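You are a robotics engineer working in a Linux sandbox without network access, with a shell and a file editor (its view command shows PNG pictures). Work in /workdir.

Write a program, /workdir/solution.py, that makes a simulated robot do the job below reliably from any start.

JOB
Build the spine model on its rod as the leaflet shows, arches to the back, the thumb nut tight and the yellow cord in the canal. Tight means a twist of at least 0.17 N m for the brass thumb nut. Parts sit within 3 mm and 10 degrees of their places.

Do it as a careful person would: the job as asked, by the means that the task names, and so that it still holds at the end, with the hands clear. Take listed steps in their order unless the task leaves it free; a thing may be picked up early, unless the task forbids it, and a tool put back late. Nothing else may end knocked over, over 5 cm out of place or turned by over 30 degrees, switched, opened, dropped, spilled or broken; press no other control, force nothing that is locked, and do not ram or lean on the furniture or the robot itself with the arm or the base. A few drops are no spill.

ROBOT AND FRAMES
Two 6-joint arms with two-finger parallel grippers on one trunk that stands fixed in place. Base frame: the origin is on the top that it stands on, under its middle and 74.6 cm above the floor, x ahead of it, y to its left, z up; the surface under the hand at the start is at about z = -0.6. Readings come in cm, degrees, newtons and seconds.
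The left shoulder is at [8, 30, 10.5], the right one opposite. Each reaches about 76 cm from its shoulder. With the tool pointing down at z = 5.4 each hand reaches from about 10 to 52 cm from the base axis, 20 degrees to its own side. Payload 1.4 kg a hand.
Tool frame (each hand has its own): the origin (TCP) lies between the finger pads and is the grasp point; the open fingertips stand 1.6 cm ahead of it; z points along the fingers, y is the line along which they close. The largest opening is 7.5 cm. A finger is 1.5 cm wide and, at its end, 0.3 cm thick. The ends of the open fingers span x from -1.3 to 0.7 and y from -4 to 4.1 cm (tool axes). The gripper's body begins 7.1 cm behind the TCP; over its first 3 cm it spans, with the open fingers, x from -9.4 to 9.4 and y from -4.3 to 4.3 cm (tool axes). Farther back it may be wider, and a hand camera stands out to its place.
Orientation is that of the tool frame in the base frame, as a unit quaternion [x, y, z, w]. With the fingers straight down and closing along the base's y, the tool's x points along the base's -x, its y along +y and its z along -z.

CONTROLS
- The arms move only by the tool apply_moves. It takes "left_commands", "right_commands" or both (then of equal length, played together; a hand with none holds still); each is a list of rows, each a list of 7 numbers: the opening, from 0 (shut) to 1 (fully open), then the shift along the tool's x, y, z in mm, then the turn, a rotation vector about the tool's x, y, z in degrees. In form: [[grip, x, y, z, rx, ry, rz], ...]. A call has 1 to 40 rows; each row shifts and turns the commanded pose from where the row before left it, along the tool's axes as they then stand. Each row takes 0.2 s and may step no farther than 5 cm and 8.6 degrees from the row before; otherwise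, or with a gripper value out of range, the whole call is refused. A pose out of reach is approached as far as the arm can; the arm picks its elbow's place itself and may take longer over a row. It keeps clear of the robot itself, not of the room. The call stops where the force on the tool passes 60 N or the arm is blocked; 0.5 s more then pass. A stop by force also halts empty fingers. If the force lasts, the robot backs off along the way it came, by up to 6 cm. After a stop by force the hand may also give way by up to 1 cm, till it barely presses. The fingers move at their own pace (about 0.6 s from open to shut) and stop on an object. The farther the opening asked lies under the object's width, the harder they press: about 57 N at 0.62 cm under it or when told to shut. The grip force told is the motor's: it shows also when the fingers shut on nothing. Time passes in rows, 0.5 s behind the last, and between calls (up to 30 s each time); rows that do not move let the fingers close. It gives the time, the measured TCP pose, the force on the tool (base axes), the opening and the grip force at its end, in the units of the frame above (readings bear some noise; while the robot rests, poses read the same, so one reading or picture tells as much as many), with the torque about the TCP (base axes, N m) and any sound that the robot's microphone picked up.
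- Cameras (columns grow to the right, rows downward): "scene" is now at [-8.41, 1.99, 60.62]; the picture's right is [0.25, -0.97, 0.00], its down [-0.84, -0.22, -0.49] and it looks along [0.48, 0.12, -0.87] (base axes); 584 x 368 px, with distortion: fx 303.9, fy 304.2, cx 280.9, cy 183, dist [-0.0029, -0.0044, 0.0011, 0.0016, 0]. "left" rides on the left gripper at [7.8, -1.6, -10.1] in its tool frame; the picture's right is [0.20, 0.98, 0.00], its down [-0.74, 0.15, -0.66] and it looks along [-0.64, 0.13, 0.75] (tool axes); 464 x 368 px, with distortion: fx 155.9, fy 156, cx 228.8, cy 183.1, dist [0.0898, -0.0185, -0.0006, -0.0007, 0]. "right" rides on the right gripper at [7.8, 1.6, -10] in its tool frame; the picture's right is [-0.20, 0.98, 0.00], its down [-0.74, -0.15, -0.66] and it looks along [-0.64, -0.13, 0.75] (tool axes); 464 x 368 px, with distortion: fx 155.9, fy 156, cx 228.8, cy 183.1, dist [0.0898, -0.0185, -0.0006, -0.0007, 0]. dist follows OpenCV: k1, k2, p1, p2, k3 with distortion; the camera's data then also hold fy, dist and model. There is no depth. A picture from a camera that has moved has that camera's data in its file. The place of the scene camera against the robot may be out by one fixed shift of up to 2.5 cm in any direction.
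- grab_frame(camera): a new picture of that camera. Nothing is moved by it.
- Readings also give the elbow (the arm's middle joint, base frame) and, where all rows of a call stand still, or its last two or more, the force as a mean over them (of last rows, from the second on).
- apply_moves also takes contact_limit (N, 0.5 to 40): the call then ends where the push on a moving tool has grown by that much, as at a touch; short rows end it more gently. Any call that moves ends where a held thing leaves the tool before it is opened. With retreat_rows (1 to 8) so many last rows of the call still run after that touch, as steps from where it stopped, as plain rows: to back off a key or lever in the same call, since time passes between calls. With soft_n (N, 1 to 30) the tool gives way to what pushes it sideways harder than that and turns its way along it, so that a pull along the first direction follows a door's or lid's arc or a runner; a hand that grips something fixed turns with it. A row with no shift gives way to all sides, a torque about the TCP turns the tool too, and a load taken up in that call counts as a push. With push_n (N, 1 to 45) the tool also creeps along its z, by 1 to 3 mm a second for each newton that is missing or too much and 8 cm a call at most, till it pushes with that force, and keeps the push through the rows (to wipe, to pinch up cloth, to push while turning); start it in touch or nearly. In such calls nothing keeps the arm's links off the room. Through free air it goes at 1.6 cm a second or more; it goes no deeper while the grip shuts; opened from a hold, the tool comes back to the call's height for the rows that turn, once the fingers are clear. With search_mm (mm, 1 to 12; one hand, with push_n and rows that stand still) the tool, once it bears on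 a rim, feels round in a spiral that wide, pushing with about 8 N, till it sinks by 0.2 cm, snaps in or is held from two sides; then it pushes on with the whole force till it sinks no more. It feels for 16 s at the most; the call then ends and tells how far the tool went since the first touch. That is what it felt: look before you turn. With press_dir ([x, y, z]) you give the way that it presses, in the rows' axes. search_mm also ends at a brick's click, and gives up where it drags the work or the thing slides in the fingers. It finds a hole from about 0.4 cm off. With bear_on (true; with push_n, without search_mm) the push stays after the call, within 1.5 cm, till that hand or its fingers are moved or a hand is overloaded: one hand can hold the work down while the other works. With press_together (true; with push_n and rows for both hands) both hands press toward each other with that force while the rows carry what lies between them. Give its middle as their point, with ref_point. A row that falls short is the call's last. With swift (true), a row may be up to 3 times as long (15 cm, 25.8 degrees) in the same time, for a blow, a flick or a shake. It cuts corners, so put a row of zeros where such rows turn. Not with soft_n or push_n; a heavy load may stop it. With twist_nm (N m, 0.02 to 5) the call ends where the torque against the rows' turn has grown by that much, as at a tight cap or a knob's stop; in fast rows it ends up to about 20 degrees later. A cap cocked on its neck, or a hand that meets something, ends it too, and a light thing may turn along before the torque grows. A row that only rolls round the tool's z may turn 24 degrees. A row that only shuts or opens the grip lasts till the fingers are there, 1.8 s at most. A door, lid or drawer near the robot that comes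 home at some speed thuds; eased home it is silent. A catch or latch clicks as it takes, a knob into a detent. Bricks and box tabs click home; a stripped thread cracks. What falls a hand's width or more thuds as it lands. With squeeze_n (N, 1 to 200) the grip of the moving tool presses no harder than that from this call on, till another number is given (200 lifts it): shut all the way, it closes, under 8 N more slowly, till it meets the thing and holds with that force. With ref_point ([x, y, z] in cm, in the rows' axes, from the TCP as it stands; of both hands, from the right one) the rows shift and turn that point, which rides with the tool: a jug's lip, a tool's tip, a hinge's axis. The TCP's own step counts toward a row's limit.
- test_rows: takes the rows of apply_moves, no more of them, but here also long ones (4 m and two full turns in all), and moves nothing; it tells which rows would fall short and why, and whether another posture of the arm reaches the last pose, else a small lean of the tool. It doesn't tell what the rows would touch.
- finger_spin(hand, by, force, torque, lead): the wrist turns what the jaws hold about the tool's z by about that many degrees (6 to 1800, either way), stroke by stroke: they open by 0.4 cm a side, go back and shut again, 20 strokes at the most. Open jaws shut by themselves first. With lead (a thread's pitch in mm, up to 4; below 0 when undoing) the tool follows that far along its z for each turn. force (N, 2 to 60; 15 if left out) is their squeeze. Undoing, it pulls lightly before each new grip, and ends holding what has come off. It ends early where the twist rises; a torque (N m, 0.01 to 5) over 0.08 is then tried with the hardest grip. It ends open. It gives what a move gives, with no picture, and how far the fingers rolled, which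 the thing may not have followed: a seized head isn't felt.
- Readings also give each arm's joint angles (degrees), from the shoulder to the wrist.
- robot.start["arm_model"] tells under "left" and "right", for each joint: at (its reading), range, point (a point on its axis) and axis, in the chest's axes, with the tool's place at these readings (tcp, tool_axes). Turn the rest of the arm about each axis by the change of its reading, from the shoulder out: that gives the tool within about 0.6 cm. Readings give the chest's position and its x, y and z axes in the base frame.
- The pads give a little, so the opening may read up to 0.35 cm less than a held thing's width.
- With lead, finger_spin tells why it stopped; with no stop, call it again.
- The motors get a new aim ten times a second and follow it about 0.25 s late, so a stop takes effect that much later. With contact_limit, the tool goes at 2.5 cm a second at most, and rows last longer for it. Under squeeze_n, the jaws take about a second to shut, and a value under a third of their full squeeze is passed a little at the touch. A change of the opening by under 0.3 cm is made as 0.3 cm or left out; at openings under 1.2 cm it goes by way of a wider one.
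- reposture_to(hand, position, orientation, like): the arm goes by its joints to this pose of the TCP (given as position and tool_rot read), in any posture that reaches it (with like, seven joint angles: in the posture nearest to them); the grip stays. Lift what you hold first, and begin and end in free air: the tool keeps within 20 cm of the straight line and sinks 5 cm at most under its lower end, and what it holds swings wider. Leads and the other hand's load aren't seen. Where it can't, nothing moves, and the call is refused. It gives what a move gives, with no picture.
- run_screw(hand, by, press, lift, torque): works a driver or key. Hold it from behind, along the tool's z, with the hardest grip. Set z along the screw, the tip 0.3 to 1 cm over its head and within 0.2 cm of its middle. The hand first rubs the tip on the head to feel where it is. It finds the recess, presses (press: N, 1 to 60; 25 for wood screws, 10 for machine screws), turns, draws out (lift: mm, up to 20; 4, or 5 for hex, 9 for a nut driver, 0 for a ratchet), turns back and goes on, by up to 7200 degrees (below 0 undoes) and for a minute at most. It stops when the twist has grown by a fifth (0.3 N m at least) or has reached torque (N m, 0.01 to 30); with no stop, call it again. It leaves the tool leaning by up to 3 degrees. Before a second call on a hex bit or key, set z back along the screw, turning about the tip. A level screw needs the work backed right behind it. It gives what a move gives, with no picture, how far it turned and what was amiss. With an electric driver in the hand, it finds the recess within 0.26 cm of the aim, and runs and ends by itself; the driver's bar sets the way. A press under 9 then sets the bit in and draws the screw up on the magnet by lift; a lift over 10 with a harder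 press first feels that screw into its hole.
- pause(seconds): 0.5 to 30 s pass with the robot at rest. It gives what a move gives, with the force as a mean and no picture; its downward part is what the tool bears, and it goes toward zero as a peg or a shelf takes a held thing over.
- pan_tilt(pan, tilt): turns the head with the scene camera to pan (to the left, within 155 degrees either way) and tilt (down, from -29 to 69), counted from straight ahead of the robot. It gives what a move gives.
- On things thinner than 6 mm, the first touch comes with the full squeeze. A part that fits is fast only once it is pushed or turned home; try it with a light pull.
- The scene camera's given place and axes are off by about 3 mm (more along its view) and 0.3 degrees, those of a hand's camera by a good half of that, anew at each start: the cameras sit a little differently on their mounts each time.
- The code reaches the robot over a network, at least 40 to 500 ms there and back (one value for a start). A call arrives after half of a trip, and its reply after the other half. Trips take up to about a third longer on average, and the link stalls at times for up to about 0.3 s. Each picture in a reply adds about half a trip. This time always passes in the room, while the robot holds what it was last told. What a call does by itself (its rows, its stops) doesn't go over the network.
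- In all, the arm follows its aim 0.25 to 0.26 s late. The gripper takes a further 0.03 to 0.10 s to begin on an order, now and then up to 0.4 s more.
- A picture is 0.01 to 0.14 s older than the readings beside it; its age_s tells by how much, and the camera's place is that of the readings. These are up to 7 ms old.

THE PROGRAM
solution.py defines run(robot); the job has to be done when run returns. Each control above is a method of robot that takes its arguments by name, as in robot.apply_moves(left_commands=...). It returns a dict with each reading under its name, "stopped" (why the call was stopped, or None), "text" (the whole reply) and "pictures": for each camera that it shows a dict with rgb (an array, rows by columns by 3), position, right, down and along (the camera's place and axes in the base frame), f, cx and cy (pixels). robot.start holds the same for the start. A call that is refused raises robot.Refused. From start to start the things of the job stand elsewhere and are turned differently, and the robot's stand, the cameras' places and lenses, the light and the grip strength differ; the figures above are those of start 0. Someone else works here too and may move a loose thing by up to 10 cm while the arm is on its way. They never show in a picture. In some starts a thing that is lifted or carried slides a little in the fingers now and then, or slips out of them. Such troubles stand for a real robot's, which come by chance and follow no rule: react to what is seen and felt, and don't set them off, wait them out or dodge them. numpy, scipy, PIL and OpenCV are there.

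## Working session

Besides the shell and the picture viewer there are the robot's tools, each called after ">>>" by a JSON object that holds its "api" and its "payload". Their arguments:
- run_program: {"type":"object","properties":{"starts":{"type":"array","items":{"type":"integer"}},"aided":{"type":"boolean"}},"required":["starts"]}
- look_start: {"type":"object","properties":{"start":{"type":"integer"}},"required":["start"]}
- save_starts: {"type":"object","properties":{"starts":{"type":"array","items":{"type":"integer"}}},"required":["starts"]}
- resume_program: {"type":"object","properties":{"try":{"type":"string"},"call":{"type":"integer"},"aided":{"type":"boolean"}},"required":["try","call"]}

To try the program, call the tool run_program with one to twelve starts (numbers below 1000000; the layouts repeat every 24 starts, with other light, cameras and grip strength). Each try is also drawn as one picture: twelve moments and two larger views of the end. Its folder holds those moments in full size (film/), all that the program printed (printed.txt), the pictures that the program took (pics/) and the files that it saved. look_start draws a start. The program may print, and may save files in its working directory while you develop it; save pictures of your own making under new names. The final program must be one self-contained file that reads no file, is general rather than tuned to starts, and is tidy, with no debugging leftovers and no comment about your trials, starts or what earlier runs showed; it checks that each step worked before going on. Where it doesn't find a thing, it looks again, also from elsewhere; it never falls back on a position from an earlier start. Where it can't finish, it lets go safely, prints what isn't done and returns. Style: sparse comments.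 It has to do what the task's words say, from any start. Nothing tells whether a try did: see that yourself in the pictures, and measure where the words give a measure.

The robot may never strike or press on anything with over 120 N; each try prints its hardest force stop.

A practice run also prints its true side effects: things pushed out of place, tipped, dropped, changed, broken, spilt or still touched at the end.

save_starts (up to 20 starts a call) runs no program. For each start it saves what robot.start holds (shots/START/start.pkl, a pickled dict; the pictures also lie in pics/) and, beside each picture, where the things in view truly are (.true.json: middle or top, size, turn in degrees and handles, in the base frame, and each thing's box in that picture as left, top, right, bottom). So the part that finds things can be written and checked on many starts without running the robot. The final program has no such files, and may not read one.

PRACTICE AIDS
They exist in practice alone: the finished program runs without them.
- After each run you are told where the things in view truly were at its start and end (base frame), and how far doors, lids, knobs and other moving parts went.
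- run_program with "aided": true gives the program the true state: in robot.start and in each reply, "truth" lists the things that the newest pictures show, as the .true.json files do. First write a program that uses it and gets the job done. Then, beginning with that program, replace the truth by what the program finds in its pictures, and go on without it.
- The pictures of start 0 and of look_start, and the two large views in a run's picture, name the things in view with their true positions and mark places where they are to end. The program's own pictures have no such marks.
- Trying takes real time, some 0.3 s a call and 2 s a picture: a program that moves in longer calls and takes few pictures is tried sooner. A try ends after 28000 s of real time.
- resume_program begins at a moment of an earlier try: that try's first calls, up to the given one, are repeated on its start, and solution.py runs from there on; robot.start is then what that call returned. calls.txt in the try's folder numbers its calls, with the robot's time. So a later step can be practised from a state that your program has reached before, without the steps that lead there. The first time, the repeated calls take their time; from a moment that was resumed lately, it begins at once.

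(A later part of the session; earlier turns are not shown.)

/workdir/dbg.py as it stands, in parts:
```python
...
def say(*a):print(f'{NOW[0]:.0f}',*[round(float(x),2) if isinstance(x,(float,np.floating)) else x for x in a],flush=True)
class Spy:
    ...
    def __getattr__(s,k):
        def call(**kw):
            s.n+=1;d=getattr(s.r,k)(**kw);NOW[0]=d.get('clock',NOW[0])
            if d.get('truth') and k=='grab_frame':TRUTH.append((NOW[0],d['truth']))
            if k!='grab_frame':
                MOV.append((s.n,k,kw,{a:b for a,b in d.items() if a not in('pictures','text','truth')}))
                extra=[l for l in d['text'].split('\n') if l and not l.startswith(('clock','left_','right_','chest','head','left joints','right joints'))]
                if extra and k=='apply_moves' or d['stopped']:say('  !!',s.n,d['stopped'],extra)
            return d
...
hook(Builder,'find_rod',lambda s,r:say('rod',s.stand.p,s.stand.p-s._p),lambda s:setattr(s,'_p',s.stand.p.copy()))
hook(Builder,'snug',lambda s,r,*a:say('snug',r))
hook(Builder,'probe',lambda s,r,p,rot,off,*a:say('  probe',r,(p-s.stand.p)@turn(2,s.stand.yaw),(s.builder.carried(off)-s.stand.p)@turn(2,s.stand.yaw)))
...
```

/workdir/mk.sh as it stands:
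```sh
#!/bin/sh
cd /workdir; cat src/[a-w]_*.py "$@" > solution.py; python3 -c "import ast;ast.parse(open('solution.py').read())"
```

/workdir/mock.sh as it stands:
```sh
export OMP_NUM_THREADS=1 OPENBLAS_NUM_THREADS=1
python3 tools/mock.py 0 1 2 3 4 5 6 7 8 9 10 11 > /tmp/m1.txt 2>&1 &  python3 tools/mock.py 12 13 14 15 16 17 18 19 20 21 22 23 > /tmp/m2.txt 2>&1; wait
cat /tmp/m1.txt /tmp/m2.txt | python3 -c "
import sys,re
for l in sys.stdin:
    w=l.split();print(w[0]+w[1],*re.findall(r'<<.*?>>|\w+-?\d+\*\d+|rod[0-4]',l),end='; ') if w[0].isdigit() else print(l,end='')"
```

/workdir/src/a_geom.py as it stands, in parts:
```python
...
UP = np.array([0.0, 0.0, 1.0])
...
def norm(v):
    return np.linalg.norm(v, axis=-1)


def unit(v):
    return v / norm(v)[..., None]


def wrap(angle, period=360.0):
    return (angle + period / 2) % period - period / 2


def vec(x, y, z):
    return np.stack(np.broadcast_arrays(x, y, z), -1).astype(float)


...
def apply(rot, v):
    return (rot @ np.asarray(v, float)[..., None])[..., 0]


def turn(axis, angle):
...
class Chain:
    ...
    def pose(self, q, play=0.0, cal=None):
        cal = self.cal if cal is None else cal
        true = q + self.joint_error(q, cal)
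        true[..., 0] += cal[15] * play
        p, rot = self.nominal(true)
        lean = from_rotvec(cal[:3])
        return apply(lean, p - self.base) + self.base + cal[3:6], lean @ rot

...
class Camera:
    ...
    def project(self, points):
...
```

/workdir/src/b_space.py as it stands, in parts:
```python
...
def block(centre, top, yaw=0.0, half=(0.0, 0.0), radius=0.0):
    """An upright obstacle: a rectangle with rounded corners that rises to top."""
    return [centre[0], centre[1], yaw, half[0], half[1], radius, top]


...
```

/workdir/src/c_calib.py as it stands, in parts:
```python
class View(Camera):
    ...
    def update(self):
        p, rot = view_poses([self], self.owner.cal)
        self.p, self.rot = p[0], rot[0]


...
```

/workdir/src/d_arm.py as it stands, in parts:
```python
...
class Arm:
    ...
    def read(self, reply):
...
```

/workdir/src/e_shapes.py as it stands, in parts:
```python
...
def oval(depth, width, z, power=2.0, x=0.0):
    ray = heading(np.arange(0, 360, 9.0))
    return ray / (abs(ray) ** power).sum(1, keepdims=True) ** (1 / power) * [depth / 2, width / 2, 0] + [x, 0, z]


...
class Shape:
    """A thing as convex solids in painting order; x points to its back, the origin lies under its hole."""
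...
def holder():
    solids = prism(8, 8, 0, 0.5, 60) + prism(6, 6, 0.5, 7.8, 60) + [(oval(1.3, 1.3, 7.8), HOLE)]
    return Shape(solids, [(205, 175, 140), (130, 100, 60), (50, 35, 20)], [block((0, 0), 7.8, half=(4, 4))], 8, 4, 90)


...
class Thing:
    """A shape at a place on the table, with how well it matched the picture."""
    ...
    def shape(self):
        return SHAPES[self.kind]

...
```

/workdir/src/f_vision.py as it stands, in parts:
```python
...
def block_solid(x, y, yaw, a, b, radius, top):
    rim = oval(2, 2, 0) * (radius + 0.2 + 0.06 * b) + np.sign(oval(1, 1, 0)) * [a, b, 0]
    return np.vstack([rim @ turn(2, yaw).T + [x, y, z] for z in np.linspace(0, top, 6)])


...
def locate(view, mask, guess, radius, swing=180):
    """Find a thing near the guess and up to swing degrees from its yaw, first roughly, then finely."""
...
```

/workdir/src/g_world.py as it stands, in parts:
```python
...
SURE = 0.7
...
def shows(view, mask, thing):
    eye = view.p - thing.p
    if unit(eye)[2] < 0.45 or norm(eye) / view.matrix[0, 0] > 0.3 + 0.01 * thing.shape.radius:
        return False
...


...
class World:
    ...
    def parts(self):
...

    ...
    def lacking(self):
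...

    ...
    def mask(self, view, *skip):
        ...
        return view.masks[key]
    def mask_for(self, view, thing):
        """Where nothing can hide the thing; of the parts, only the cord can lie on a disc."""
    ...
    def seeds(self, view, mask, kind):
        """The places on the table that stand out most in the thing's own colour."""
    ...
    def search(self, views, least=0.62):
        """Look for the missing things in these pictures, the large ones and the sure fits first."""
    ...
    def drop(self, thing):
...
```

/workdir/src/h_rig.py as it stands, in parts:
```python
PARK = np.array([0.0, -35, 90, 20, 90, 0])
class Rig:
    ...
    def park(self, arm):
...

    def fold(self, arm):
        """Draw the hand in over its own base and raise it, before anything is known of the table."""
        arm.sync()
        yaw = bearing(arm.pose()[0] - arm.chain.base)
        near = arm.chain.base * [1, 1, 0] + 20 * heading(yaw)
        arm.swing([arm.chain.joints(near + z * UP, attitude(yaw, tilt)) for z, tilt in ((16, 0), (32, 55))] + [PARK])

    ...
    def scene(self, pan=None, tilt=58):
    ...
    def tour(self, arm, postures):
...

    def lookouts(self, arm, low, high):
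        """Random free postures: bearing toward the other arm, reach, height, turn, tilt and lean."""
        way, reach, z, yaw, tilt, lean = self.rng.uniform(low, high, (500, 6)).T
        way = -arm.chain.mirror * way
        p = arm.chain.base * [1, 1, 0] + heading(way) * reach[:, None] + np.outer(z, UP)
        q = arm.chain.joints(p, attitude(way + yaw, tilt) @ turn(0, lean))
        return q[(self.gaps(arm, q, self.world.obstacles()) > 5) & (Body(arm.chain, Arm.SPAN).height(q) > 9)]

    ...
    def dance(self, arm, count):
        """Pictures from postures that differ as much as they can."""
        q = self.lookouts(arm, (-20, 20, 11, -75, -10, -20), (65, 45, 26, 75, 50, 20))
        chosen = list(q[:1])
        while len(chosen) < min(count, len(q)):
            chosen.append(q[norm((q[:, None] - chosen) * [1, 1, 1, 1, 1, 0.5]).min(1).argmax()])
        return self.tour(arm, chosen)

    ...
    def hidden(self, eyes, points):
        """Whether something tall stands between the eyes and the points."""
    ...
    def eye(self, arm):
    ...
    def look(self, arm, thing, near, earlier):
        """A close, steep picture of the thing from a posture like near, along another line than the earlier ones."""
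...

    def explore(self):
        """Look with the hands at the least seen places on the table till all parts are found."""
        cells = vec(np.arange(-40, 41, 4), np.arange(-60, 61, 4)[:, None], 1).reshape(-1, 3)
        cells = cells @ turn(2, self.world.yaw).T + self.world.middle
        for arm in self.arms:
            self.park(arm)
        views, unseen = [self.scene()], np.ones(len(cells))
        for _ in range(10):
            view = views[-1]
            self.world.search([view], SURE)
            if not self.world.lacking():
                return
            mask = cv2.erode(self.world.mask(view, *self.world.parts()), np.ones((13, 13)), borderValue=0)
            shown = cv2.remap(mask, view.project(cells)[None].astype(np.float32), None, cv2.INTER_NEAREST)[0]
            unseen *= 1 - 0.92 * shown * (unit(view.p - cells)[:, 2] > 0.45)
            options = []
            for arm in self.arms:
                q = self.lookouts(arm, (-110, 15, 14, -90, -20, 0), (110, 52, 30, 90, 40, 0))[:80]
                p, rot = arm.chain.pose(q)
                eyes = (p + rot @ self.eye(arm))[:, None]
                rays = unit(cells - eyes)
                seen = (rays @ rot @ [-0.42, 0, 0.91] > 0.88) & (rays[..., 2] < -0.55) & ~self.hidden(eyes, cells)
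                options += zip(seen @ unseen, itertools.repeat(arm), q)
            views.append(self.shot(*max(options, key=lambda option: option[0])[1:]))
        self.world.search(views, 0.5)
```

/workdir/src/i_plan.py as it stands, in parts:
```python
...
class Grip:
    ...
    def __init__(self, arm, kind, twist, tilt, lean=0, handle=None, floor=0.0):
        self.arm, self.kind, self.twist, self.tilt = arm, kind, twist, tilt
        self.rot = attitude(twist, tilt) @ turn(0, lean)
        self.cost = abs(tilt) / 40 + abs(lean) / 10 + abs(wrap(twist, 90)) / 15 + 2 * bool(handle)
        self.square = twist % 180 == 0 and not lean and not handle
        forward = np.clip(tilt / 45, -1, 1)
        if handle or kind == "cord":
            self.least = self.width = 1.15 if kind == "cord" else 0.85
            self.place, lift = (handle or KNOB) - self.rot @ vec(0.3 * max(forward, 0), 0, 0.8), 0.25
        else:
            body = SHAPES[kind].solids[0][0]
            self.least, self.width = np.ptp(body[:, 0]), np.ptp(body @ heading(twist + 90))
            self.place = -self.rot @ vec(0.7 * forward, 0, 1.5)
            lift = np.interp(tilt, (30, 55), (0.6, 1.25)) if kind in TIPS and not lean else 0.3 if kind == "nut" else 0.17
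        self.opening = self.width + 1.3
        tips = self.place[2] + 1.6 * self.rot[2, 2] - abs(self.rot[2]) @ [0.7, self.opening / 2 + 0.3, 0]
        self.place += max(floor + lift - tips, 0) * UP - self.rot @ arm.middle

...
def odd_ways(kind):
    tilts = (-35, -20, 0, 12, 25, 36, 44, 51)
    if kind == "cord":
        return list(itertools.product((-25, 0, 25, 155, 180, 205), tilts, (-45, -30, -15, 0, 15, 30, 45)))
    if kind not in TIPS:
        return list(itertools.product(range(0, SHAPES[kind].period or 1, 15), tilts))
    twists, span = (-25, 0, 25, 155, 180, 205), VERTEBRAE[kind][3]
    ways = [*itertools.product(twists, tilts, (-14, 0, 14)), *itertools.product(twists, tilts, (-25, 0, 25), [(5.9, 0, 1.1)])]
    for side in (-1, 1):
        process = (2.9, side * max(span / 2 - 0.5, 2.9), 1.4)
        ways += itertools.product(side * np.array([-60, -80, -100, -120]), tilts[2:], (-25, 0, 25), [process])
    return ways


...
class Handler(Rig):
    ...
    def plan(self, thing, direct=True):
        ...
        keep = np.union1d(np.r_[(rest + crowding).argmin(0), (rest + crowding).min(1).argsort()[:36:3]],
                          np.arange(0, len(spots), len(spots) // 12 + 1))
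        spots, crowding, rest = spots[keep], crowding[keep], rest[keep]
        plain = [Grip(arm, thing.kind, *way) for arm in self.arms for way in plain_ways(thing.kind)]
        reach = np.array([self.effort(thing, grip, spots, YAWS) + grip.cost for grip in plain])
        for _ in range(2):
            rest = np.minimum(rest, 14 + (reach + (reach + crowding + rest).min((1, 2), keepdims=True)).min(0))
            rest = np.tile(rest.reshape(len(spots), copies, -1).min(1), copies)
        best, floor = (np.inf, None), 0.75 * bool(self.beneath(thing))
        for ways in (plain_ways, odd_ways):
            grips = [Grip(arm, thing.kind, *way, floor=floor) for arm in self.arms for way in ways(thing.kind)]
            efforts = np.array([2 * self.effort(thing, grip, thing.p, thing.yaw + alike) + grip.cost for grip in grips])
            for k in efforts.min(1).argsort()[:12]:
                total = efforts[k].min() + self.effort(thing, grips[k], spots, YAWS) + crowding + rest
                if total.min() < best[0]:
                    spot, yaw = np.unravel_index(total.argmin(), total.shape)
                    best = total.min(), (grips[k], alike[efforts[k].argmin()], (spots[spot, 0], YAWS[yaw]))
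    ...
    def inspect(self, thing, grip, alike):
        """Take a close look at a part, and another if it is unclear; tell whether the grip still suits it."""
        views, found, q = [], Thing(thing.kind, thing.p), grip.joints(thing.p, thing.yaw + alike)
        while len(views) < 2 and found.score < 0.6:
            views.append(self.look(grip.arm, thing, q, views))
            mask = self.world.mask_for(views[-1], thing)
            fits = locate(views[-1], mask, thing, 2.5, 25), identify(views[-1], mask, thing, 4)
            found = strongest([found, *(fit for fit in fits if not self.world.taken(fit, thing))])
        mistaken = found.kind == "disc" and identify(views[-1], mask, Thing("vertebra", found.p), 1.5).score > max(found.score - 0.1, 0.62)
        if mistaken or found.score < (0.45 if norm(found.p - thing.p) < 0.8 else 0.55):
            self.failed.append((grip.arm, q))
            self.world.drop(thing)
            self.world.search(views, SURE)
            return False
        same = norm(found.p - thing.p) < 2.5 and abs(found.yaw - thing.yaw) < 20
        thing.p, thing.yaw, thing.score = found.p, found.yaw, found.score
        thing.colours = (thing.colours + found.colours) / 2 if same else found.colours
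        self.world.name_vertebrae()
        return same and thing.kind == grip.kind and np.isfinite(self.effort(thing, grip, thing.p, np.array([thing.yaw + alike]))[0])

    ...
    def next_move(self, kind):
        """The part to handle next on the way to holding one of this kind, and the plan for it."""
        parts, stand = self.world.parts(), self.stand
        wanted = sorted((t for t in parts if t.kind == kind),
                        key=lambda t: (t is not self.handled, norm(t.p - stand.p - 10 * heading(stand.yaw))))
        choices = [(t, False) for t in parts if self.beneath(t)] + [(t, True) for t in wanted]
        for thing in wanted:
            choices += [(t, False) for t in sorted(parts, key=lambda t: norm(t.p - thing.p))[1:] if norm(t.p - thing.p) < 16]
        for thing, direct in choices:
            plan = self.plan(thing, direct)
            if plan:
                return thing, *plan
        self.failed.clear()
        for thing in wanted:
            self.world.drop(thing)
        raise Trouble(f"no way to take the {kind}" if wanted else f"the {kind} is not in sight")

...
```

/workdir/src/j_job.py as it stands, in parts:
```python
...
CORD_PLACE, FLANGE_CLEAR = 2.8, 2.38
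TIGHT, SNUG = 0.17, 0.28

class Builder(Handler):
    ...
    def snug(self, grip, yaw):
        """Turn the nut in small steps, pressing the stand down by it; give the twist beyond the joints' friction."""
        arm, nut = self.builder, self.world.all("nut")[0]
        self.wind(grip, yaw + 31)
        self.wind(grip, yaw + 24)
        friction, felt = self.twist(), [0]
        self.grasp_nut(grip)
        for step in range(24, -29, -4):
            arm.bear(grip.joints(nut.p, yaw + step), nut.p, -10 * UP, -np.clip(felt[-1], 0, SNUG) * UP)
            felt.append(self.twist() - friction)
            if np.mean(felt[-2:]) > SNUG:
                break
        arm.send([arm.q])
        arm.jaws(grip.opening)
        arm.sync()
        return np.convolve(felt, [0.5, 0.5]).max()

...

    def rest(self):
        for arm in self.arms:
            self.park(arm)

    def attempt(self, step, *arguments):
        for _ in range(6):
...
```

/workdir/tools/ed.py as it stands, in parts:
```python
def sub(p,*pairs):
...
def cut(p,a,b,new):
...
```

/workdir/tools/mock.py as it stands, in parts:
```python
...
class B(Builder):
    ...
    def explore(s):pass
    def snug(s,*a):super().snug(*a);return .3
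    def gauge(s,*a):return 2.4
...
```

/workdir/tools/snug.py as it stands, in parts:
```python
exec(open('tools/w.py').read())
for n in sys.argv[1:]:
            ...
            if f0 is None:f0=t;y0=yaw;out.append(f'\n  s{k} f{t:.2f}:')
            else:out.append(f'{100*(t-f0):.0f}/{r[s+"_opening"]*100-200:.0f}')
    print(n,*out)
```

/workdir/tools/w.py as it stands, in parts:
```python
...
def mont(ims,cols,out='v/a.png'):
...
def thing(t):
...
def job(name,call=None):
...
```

```bash
cd /workdir && for d in runs/02[1-6]_start27; do echo $d; grep -v '^ *$' $d/printed.txt | tail -n 12 | cut -c1-150; done | head -90
```

```text
runs/021_start27
1084 -15.12 -11.36 [-0.03, 0.03, 0.31] [1.3, 0.0, -0.4]
1085 -17.12 -13.13 [-0.03, 0.02, 0.25] [1.3, -1.2, 1.3]
1086 -19.12 -15.58 [-0.05, 0.07, 0.26] [0.5, -1.0, 0.7]
1086 -21.12 -17.8 [-0.08, 0.14, 0.26] [-0.1, 0.1, 0.6]
1087 -23.12 -19.26 [-0.16, 0.01, 0.25] [0.2, -0.1, -0.2]
1088 -25.12 -21.93 [-0.12, 0.06, 0.23] [0.3, 0.0, 0.2]
1089 -27.12 -24.12 [-0.16, -0.06, 0.2] [-1.7, 0.4, 0.7]
1090 -29.12 -25.98 [-0.16, 0.02, 0.08] [-1.3, 1.5, -1.0]
1091 -31.12 -28.06 [-0.11, 0.02, 0.23] [-1.6, 0.1, -0.2]
1092     purple tipped vertebra [36.1, 19.4, 22.9] -100.0 0
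1092     brass thumb nut [33.3, 19.8, 25.6] 79.0 0
1092 end 3.28
runs/022_start27
982  look 3 cord True [ 33.3  -10.28] [-0.31  0.02] -166.72 0.82 (array([ 31.7, -11. ,   0. ]), 105.0, 82)
989  pick cord right 180 0 open 1.1 off [ 0.06  0.   -0.07]
995  put [27.5  0. ] 165.0
1004  look 4 cord True [27.49 -0.16] [ 0.03 -0.11] 166.53 0.85 (array([25.7,  0.4,  0. ]), 78.0, 82)
1011  pick cord left 180 -8 open 1.1 off [-0.04  0.   -0.4 ]
1017   hover 1 at [ 2.71  0.06 32.43] err [-0.01  0.03  0.02] bias [-0.01  0.03  0.02]
1024   hover 2 at [ 2.72  0.1  24.87] err [-0.02 -0.01 -0.12] bias [-0.1   0.02 -0.18]
1026 heading -62.69
1028     purple tipped vertebra [36.2, 18.8, 22.9] -87.0 0
1028     spinal cord model [36.3, 19.0, 21.3] 35.0 1
1028     brass thumb nut [33.3, 18.6, 25.6] 134.0 0
1028 end 3.12
runs/023_start27
1034     ('purple ti', [36.3, 19.2, 22.9], -93.0, 0) ('brass thu', [33.5, 19.2, 25.6], 95.0, 0)
1034 == lay_cord call 100
1042  look 21 cord True [ 33.47 -10.43] [-0.15 -0.14] -166.96 0.82 (array([ 31.7, -11. ,   0. ]), 105.0, 82)
1049  pick cord right 180 0 open 1.1 off [-0.06 -0.   -0.07]
1056  put [27.5  0. ] 165.0
1065  look 22 cord True [27.49  0.03] [-0.04 -0.03] 164.31 0.89 (array([25.8,  0.6,  0. ]), 76.0, 82)
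1072  pick cord left 180 -8 open 1.06 off [ 0.08 -0.   -0.01]
1080   hover 3 at [ 2.7   0.03 32.53] err [-0.01  0.07 -0.08] bias [-0.05 -0.15  0.02]
1087   hover 3 at [ 2.74  0.1  25.75] err [-0.04 -0.01 -0.  ] bias [ 0.03 -0.19 -0.04]
1090 heading 1.76
1091     ('purple ti', [36.3, 19.2, 22.9], -93.0, 0) ('spinal co', [35.8, 18.8, 21.5], 101.0, 6) ('brass thu', [33.5, 19.2, 25.6], 95.0, 0)
1091 end 4.05
runs/025_start27
    j.tighten();tell(j,'nut','purple')
    ~~~~~~~~~^^
  File "solution.py", line 1640, in g
    r=f(s,*a,**k)
  File "solution.py", line 1540, in tighten
    if self.stroke(grip, yaws[0], yaws[-1], min(0.17 + 0.03 * len(twists), 0.35)):
       ~~~~~~~~~~~^^^^^^^^^^^^^^^^^^^^^^^^^^^^^^^^^^^^^^^^^^^^^^^^^^^^^^^^^^^^^^^
  File "solution.py", line 1641, in g
    if after:after(s,r,*a)
             ~~~~~^^^^^^^^
TypeError: go.<locals>.<lambda>() takes 5 positional arguments but 6 were given
936 end 0.46
runs/026_start27
991     ('purple ti', [36.2, 18.8, 22.9], -87.0, 0) ('brass thu', [33.4, 18.6, 25.6], 105.0, 0)
991 == lay_cord call 57
1000  look 11 cord True [ 33.34 -10.21] [-0.28  0.09] -166.79 0.81 (array([ 31.7, -11. ,   0. ]), 105.0, 82)
1006  pick cord right 180 0 open 1.1 off [-0.07 -0.   -0.3 ]
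1013  put [27.5  0. ] 165.0
1022  look 12 cord True [27.67 -0.16] [ 0.07 -0.17] 165.97 0.87 (array([25.9,  0.4,  0. ]), 77.0, 82)
1030  pick cord left 180 -8 open 1.1 off [-0.14  0.   -0.43]
1038   hover 3 at [ 2.73  0.15 32.45] err [-0.03 -0.05  0.  ] bias [ 0.02 -0.03 -0.01]
1048   hover 5 at [ 2.72  0.02 25.85] err [-0.02  0.08 -0.1 ] bias [ 0.03  0.01 -0.5 ]
1051 heading 1.88
1052     ('purple ti', [36.2, 18.8, 22.9], -87.0, 0) ('spinal co', [36.1, 18.5, 21.2], 100.0, 4) ('brass thu', [33.4, 18.6, 25.6], 105.0, 0)
1052 end 2.37
```

```bash
cd /workdir; cat > /tmp/e.py <<'E'
exec(open('tools/ed.py').read())
sub('src/j_job.py','TIGHT, SNUG = 0.17, 0.28','# twists as felt through the joints: surely tight enough, and at the nut\'s firm stop\nTIGHT, SNUG = 0.26, 0.38',
'''give the twist beyond the joints' friction."""''','''give the twists beyond the joints' friction."""''',
'range(24, -29, -4)','range(24, -28, -3)','np.clip(felt[-1], 0, SNUG)','np.clip(felt[-1], 0, TIGHT)','if np.mean(felt[-2:]) > SNUG:','if felt[-1] > SNUG or sum(np.greater(felt, TIGHT)) > 7:',
'return np.convolve(felt, [0.5, 0.5]).max()','return felt',
'''0.17 + 0.03 * len(twists), 0.35)):
                twists.append(self.snug(grip, yaw))
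            if twists[-1] > SNUG or min(twists[-3:]) > TIGHT:''','''0.2 + 0.0015 * len(twists), 0.35)):
                twists += self.snug(grip, yaw)
            if twists[-1] > SNUG or sum(np.greater(twists, TIGHT)) > 7:''')
sub('src/e_shapes.py','''    return Shape(solids, [(205, 175, 140), (130, 100, 60), (50, 35, 20)], [block((0, 0), 7.8, half=(4, 4))], 8, 4, 90)''',
'''    blocks = [block((0, 0), 0.5, half=(4, 4)), block((0, 0), 7.8, half=(3, 3))]
    return Shape(solids, [(205, 175, 140), (130, 100, 60), (50, 35, 20)], blocks, 8, 4, 90)''')
sub('src/i_plan.py','''        self.square =''','''        if kind == "cord" and abs(twist) < 90:
            self.cost += max(20 - tilt, 0) / 3  # the fingers' broad side would meet the flange
        self.square =''','SHAPES[kind].period or 1, 15), tilts))','SHAPES[kind].period or 1, 15), tilts, [0] if kind == "disc" else (-10, 0, 10)))',
'0.75 * bool(','0.55 * bool(','''        for thing in wanted:
            self.world.drop(thing)
''','''        self.world.things = [t for t in self.world.things if t not in wanted]
''','(0.45 if norm(found.p - thing.p) < 0.8 else 0.55)','(0.45 if thing.score > SURE and norm(found.p - thing.p) < 0.8 else 0.56)',
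'thing.p, thing.yaw, thing.score = found.p, found.yaw, found.score','thing.p, thing.yaw, thing.score = found.p, found.yaw, max(found.score, thing.score * same)')
sub('src/h_rig.py','self.world.search(views, 0.5)','self.world.search(views, 0.56)')
sub('dbg.py',"            if k!='grab_frame':\n","            d['yaws']=[next((t['yaw'] for t in d.get('truth') or [] if n in t['name']),np.nan) for n in('nut','purple')]\n            if k!='grab_frame':\n","say('snug',r)","say('snug',max(r))")
sub('tools/snug.py',"y0=yaw;","y0=np.array(r['yaws']);",'''{r[s+"_opening"]*100-200:.0f}')''','''{wrap(np.diff(r["yaws"]-y0)[0]):.0f}'+'!'*int(abs(r['yaws'][1]-y0[1])>1))''')
E
python3 /tmp/e.py; ./mock.sh; grep -E "^(7|18) " /tmp/m?.txt; grep -E "look .* collar|prepared|explored" runs/038_start114/printed.txt | head -4 | cut -c1-400
```

```text
Traceback (most recent call last):
  File "/workdir/tools/mock.py", line 48, in <module>
    for n in map(int,sys.argv[1:]):one(n)
                                   ~~~^^^
  File "/workdir/tools/mock.py", line 44, in one
    m.width=2.3;job.tighten();job.lay_cord();job.park(job.builder)
                ~~~~~~~~~~~^^
  File "/workdir/src/j_job.py", line 178, in tighten
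    twists += self.snug(grip, yaw)
TypeError: 'float' object is not iterable
Traceback (most recent call last):
  File "/workdir/tools/mock.py", line 48, in <module>
    for n in map(int,sys.argv[1:]):one(n)
                                   ~~~^^^
  File "/workdir/tools/mock.py", line 44, in one
    m.width=2.3;job.tighten();job.lay_cord();job.park(job.builder)
                ~~~~~~~~~~~^^
  File "/workdir/src/j_job.py", line 178, in tighten
    twists += self.snug(grip, yaw)
TypeError: 'float' object is not iterable
123 prepared right [ 34.51 -18.91   0.  ] -3.97 sta(35,-19)0.82 lea(64,1)0.91 hol(41,-59)0.74 yel(25,29)0.82 red(36,13)0.81 gre(42,-6)0.80 ora(20,-14)0.82 blu(34,28)0.77 pur(16,14)0.76 nut(21,-53)0.79 dis(34,0)0.85 dis(48,-31)0.81 dis(29,-60)0.85 dis(48,-40)0.76 dis(28,-38)0.80 cor(16,-66)0.69 dis(19,-67)0.66 missing ['collar']
210 explored sta(35,-19)0.82 lea(64,1)0.91 hol(41,-59)0.74 yel(25,29)0.82 red(36,13)0.81 gre(42,-6)0.80 ora(20,-14)0.82 blu(34,28)0.77 pur(16,14)0.76 nut(21,-53)0.79 dis(34,0)0.85 dis(48,-31)0.81 dis(29,-60)0.85 dis(48,-40)0.76 dis(28,-38)0.80 cor(16,-66)0.69 dis(19,-67)0.66 col(19,-51)0.55 missing []
268 explored sta(35,-19)0.82 lea(64,1)0.91 hol(41,-59)0.74 yel(25,29)0.82 red(36,13)0.81 gre(42,-6)0.80 ora(20,-14)0.82 blu(34,28)0.77 pur(16,14)0.76 nut(21,-53)0.79 dis(34,0)0.85 dis(48,-31)0.81 dis(29,-60)0.85 dis(48,-40)0.76 dis(28,-38)0.80 dis(19,-67)0.66 col(19,-51)0.55 cor(16,-40)0.73 missing []
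948  look 110 collar False [ 19.17 -51.3 ] [0. 0.] -8.2 0.55 None
```

```bash
cd /workdir && sed -i 's/super().snug(\*a);return .3/super().snug(*a);return [.4]/' tools/mock.py; cat > /tmp/e.py <<'E'
exec(open('tools/w.py').read())
j=job('038_start114');W=j.world;t=Thing('collar',[46.0,-65.6,0]);ims=[]
for i,v in enumerate(j.V):
    if v.q is None and i>3:continue
    m=W.mask_for(v,t);c=v.project(t.p+.9*UP)
    if 0<c[0]<m.shape[1] and 0<c[1]<m.shape[0] and m[int(c[1]),int(c[0])] and (t.p-v.p)@v.rot[:,2]>0:
        f=locate(v,m,t,2);im=cv2.resize(cv2.getRectSubPix(v.rgb,(64,64),tuple(map(float,c))),(150,150),interpolation=cv2.INTER_CUBIC)
        sd=W.seeds(v,m,'collar');cv2.putText(im,'%d %.2f d%d e%.2f'%(i,f.score,norm(v.p-t.p),unit(v.p-t.p)[2]),(2,12),0,.4,(255,255,0));cv2.putText(im,'seed %s'%np.flatnonzero(norm(sd-f.p)<2),(2,25),0,.4,(255,255,0));ims.append(im)
mont(ims[:20],10)
E
python3 /tmp/e.py; ./mock.sh; grep -hE "^(7|18) " /tmp/m?.txt
```

```text
0l; 1r; 2r coR-20*2; 3l; 4l blL36*6; 5l puL0*2; 6l diL36*2; 7r coR36*2; 8l diR0*1 blL12*2; 9l; 10l diL-35*4; 11r; 12l rod4 diL0*2 rod4 coR44*4; 13l diR44*2; 14r diR-20*2 nuR51*2; 15r; 16l diL25*2; 17l; 18r; 19l diR0*2; 20r puL0*2; 21l; 22l grL-20*2 diL44*4; 23l diR44*2; 7 r 865 445 15 rod5 diR25. reL0.. orL0... yeR0. diR0. grL25.... puL0. coR36*2.. rod5 coR-8
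18 r 857 437 15 rod5 coR0 diR0. reL0.. orL0.. yeL0.. grL25.. blL0.. puL0... rod5 coR-8Traceback (most recent call last):
  File "/tmp/e.py", line 9, in <module>
    mont(ims[:20],10)
    ~~~~^^^^^^^^^^^^^
  File "<string>", line 5, in mont
ValueError: max() iterable argument is empty
```

View /workdir/v/a.png

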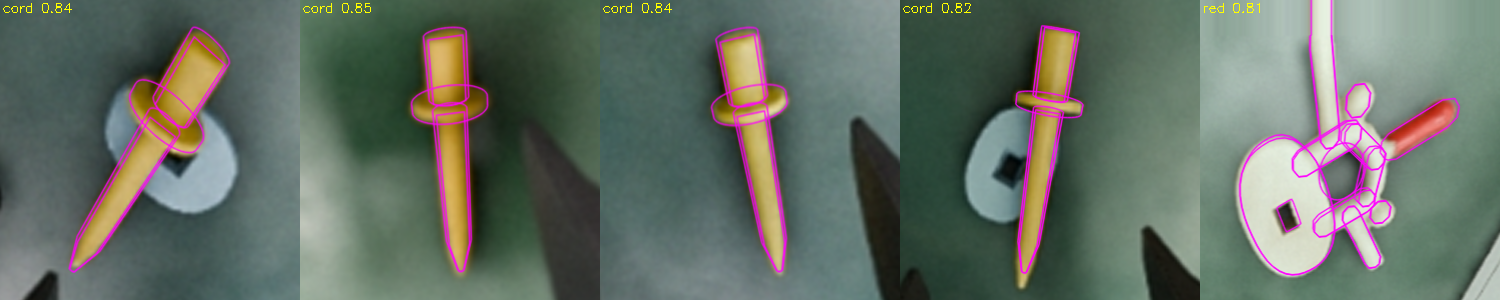

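```bash
cd /workdir && cat > /tmp/e.py <<'E'
exec(open('tools/w.py').read())
j=job('038_start114');W=j.world;t=Thing('collar',[46.0,-65.6,0]);ims=[]
cells=vec(np.arange(40,-40,-.25)[:,None],np.arange(60,-60,-.25),.5)@turn(2,W.yaw).T+W.middle
for a,b in((0,123),(123,211),(948,1700)):
    n=0
    for v in j.V:
        if a<=v.t<b:
            m=W.mask(v,*W.parts());n=n+cv2.remap(m,v.project(cells).astype(np.float32),None,cv2.INTER_NEAREST)*(unit(v.p-cells)[...,2]>.45)*((cells-v.p)@v.rot[:,2]>0)*1.
    im=np.dstack([np.minimum(n,3)*85]*3).astype(np.uint8);im[norm(cells-t.p)<1.3]=(255,0,0);ims.append(im)
mont(ims,3)
E
python3 /tmp/e.py
```

```text
(no output)
```

View /workdir/v/a.png

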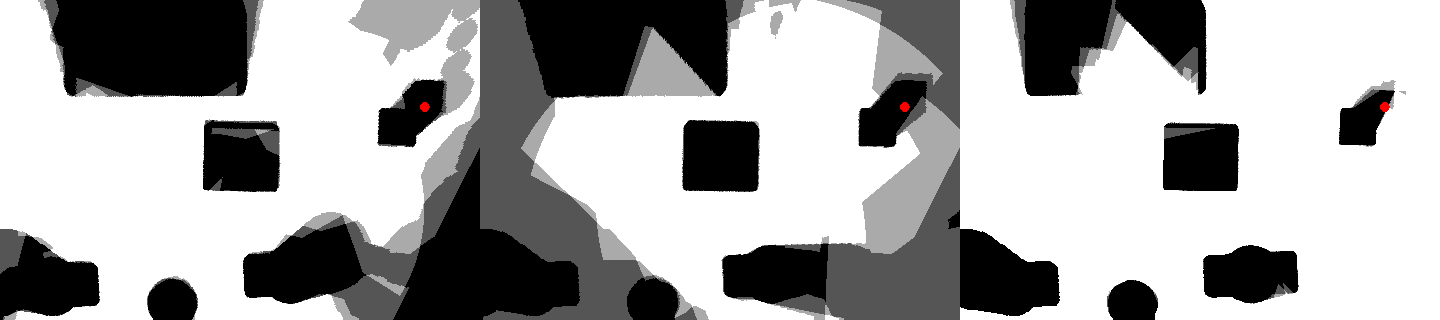

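```bash
cd /workdir && cat > /tmp/e.py <<'E'
exec(open('tools/ed.py').read())
sub('src/f_vision.py','np.sign(oval(1, 1, 0))','np.clip(oval(3.2, 3.2, 0), -1, 1)')
sub('src/h_rig.py','def lookouts(self, arm, low, high):','def lookouts(self, arm, count, low, high):','(500, 6)','(count, 6)','self.lookouts(arm, (-20,','self.lookouts(arm, 500, (-20,')
cut('src/h_rig.py','    def explore(self)',None,'''    def outlooks(self, arm, cells):
        """Many free postures, each with how well it would show each of the cells."""
        q = self.lookouts(arm, 5000, (-115, 15, 12, -110, -30, -30), (115, 60, 34, 110, 45, 30))[:900]
        p, rot = arm.chain.pose(q)
        eyes = p + rot @ self.eye(arm)
        rays = cells - eyes[:, None]
        seen = (apply(unit(rays), rot @ [-0.42, 0, 0.91]) > 0.87) * (unit(rays)[..., 2] < -0.55) * np.minimum(32 / norm(rays), 1) ** 2
        i, k = seen.nonzero()
        seen[i, k] *= ~self.hidden(eyes[i], cells[k])
        return list(zip(seen, itertools.repeat(arm), q))

    def explore(self):
        """Look with the hands at the least seen places on the table till all parts are found."""
        cells = vec(np.arange(-36, 37, 3), np.arange(-57, 58, 3)[:, None], 0.5).reshape(-1, 3)
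        cells = cells @ turn(2, self.world.yaw).T + self.world.middle
        self.rest()
        views, unseen, options = [self.scene()], np.ones(len(cells)), []
        for _ in range(16):
            view = views[-1]
            self.world.search([view], SURE)
            if not self.world.lacking():
                return
            mask = cv2.erode(self.world.mask(view, *self.world.parts()), np.ones((13, 13)), borderValue=0)
            shown = cv2.remap(mask, view.project(cells)[None].astype(np.float32), None, cv2.INTER_NEAREST)[0]
            unseen *= 1 - 0.9 * shown * (unit(view.p - cells)[:, 2] > 0.45)
            options = options or [option for arm in self.arms for option in self.outlooks(arm, cells)]
            seen, arm, q = max(options, key=lambda option: option[0] @ unseen)
            unseen *= 1 - 0.5 * seen
            views += self.tour(arm, [q])
        self.world.search(views, 0.56)
''')
sub('src/h_rig.py','''    def fold(self''','''    def rest(self):
        for arm in self.arms:
            self.park(arm)

    def fold(self''')
sub('src/j_job.py','''    def rest(self):
        for arm in self.arms:
            self.park(arm)

''','')
E
python3 /tmp/e.py; grep -n "def apply" -A3 src/a_geom.py; sed -n 1,45p src/c_calib.py
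```

```text
37:def apply(rot, v):
38-    return (rot @ np.asarray(v, float)[..., None])[..., 0]
39-
40-


class View(Camera):
    """A picture whose pose follows the calibration of the arm or head that took it."""

    def __init__(self, picture, owner, q=None, play=0.0, opening=0.0):
        super().__init__(picture)
        self.owner, self.q, self.play, self.opening = owner, q, play, opening
        self.told = self.p, self.rot
        self.robot, self.masks = ([], []), {}
        if q is not None:
            p, rot = owner.nominal(q)
            self.told = rot.T @ (self.p - p), rot.T @ self.rot
        self.update()

    def update(self):
        p, rot = view_poses([self], self.owner.cal)
        self.p, self.rot = p[0], rot[0]


class Head:
    """The scene camera's own error: a turn and a shift."""

    SPREAD = np.array([.3, .3, .3, 1.5, 1.5, 1.5, .2, .2, .4])

    def __init__(self):
        self.cal = np.zeros(len(self.SPREAD))


def view_poses(views, cal):
    told_p, told_rot = (np.array([v.told[k] for v in views]) for k in (0, 1))
    if views[0].q is None:
        return told_p + cal[3:6] + told_rot @ cal[6:9], told_rot @ from_rotvec(cal[:3])
    p, rot = views[0].owner.pose(np.array([v.q for v in views]), np.array([v.play for v in views]), cal)
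    return p + apply(rot, told_p + cal[19:22]), rot @ told_rot @ from_rotvec(cal[16:19])


def gripper_free(view):
    mask = np.ones(view.rgb.shape[:2], np.uint8)
    if view.q is not None:
        p, rot = view.owner.pose(view.q, view.play)
        finger = np.array([(0.5, 0, 1.8), (-0.4, 0, 1.8), (0.5, 0.6, 1.8), (-1.2, 0, -6.5), (-0.8, 3.0, -4.2),
                           (-1.2, 3.0, -6.5), (-8, 0, -6.5)]) + [0, view.opening / 2 - 0.15, 0]
        body = np.array(list(itertools.product((-9.4, -1.2), (-5.9, 5.9), (-5.6, -13))))
        for points in (finger, finger * [1, -1, 1], body):
```

```bash
cd /workdir && cat > /tmp/e.py <<'E'
exec(open('tools/w.py').read())
import copy
ims=[]
for name,tp in(('038_start114',[46,-65.6,0]),('038_start103',[60.6,-58.3,0]),('038_start98',[8.7,-49.5,0])):
    j=job(name);W=j.world;U=[];W.search=lambda *a:0;W.lacking=lambda:1;j.scene=lambda:j.V[2]
    def shot(arm,q):
        v=copy.copy(next(v for v in j.V if v.side==arm.side));v.q=q;v.masks={};v.update();U.append(v);return v
    j.shot=shot;t0=time.time();j.explore();t=Thing('collar',tp)
    print(round(time.time()-t0),[(i,round(norm(v.p-t.p))) for i,v in enumerate(U) if shows(v,W.mask_for(v,t),t)],''.join(v.side[0] for v in U))
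    cells=vec(np.arange(40,-40,-.25)[:,None],np.arange(60,-60,-.25),.5)@turn(2,W.yaw).T+W.middle;n=0
    for v in U+[j.V[2]]:
        m=W.mask(v,*W.parts());n=n+cv2.remap(m,v.project(cells).astype(np.float32),None,cv2.INTER_NEAREST)*(unit(v.p-cells)[...,2]>.45)*((cells-v.p)@v.rot[:,2]>0)*1.
    im=np.dstack([np.minimum(n,3)*85]*3).astype(np.uint8);im[norm(cells-t.p)<1.3]=(255,0,0);ims.append(im)
    a=j.arms[1];a.sync=lambda:0;U=[]
    for _ in range(2):v=j.look(a,t,PARK,U[:]);print('  look',shows(v,W.mask_for(v,t),t),norm(v.p-t.p).round(),unit(v.p-t.p)[2].round(2))
mont(ims,3)
E
python3 /tmp/e.py
```

```text
1 [(2, 28), (15, 36)] rlrlrlllrlrlrllr
  look True 21.0 0.9
  look True 18.0 0.74
1 [(3, 36), (9, 31)] rlrrlrlrrrrrrrlr
  look True 21.0 0.9
  look True 18.0 0.55
0 [(0, 30), (9, 24)] rlrllllrrrllllrl
  look True 18.0 1.0
  look True 18.0 0.9
```

View /workdir/v/a.png

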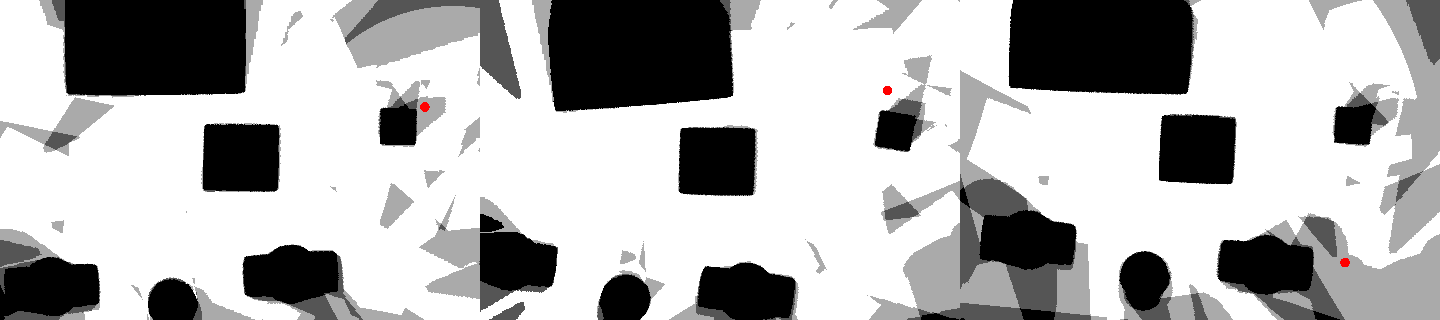

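```bash
cd /workdir; ./mk.sh dbg.py && python3 -c "import solution"
```

```text
(no output)
```

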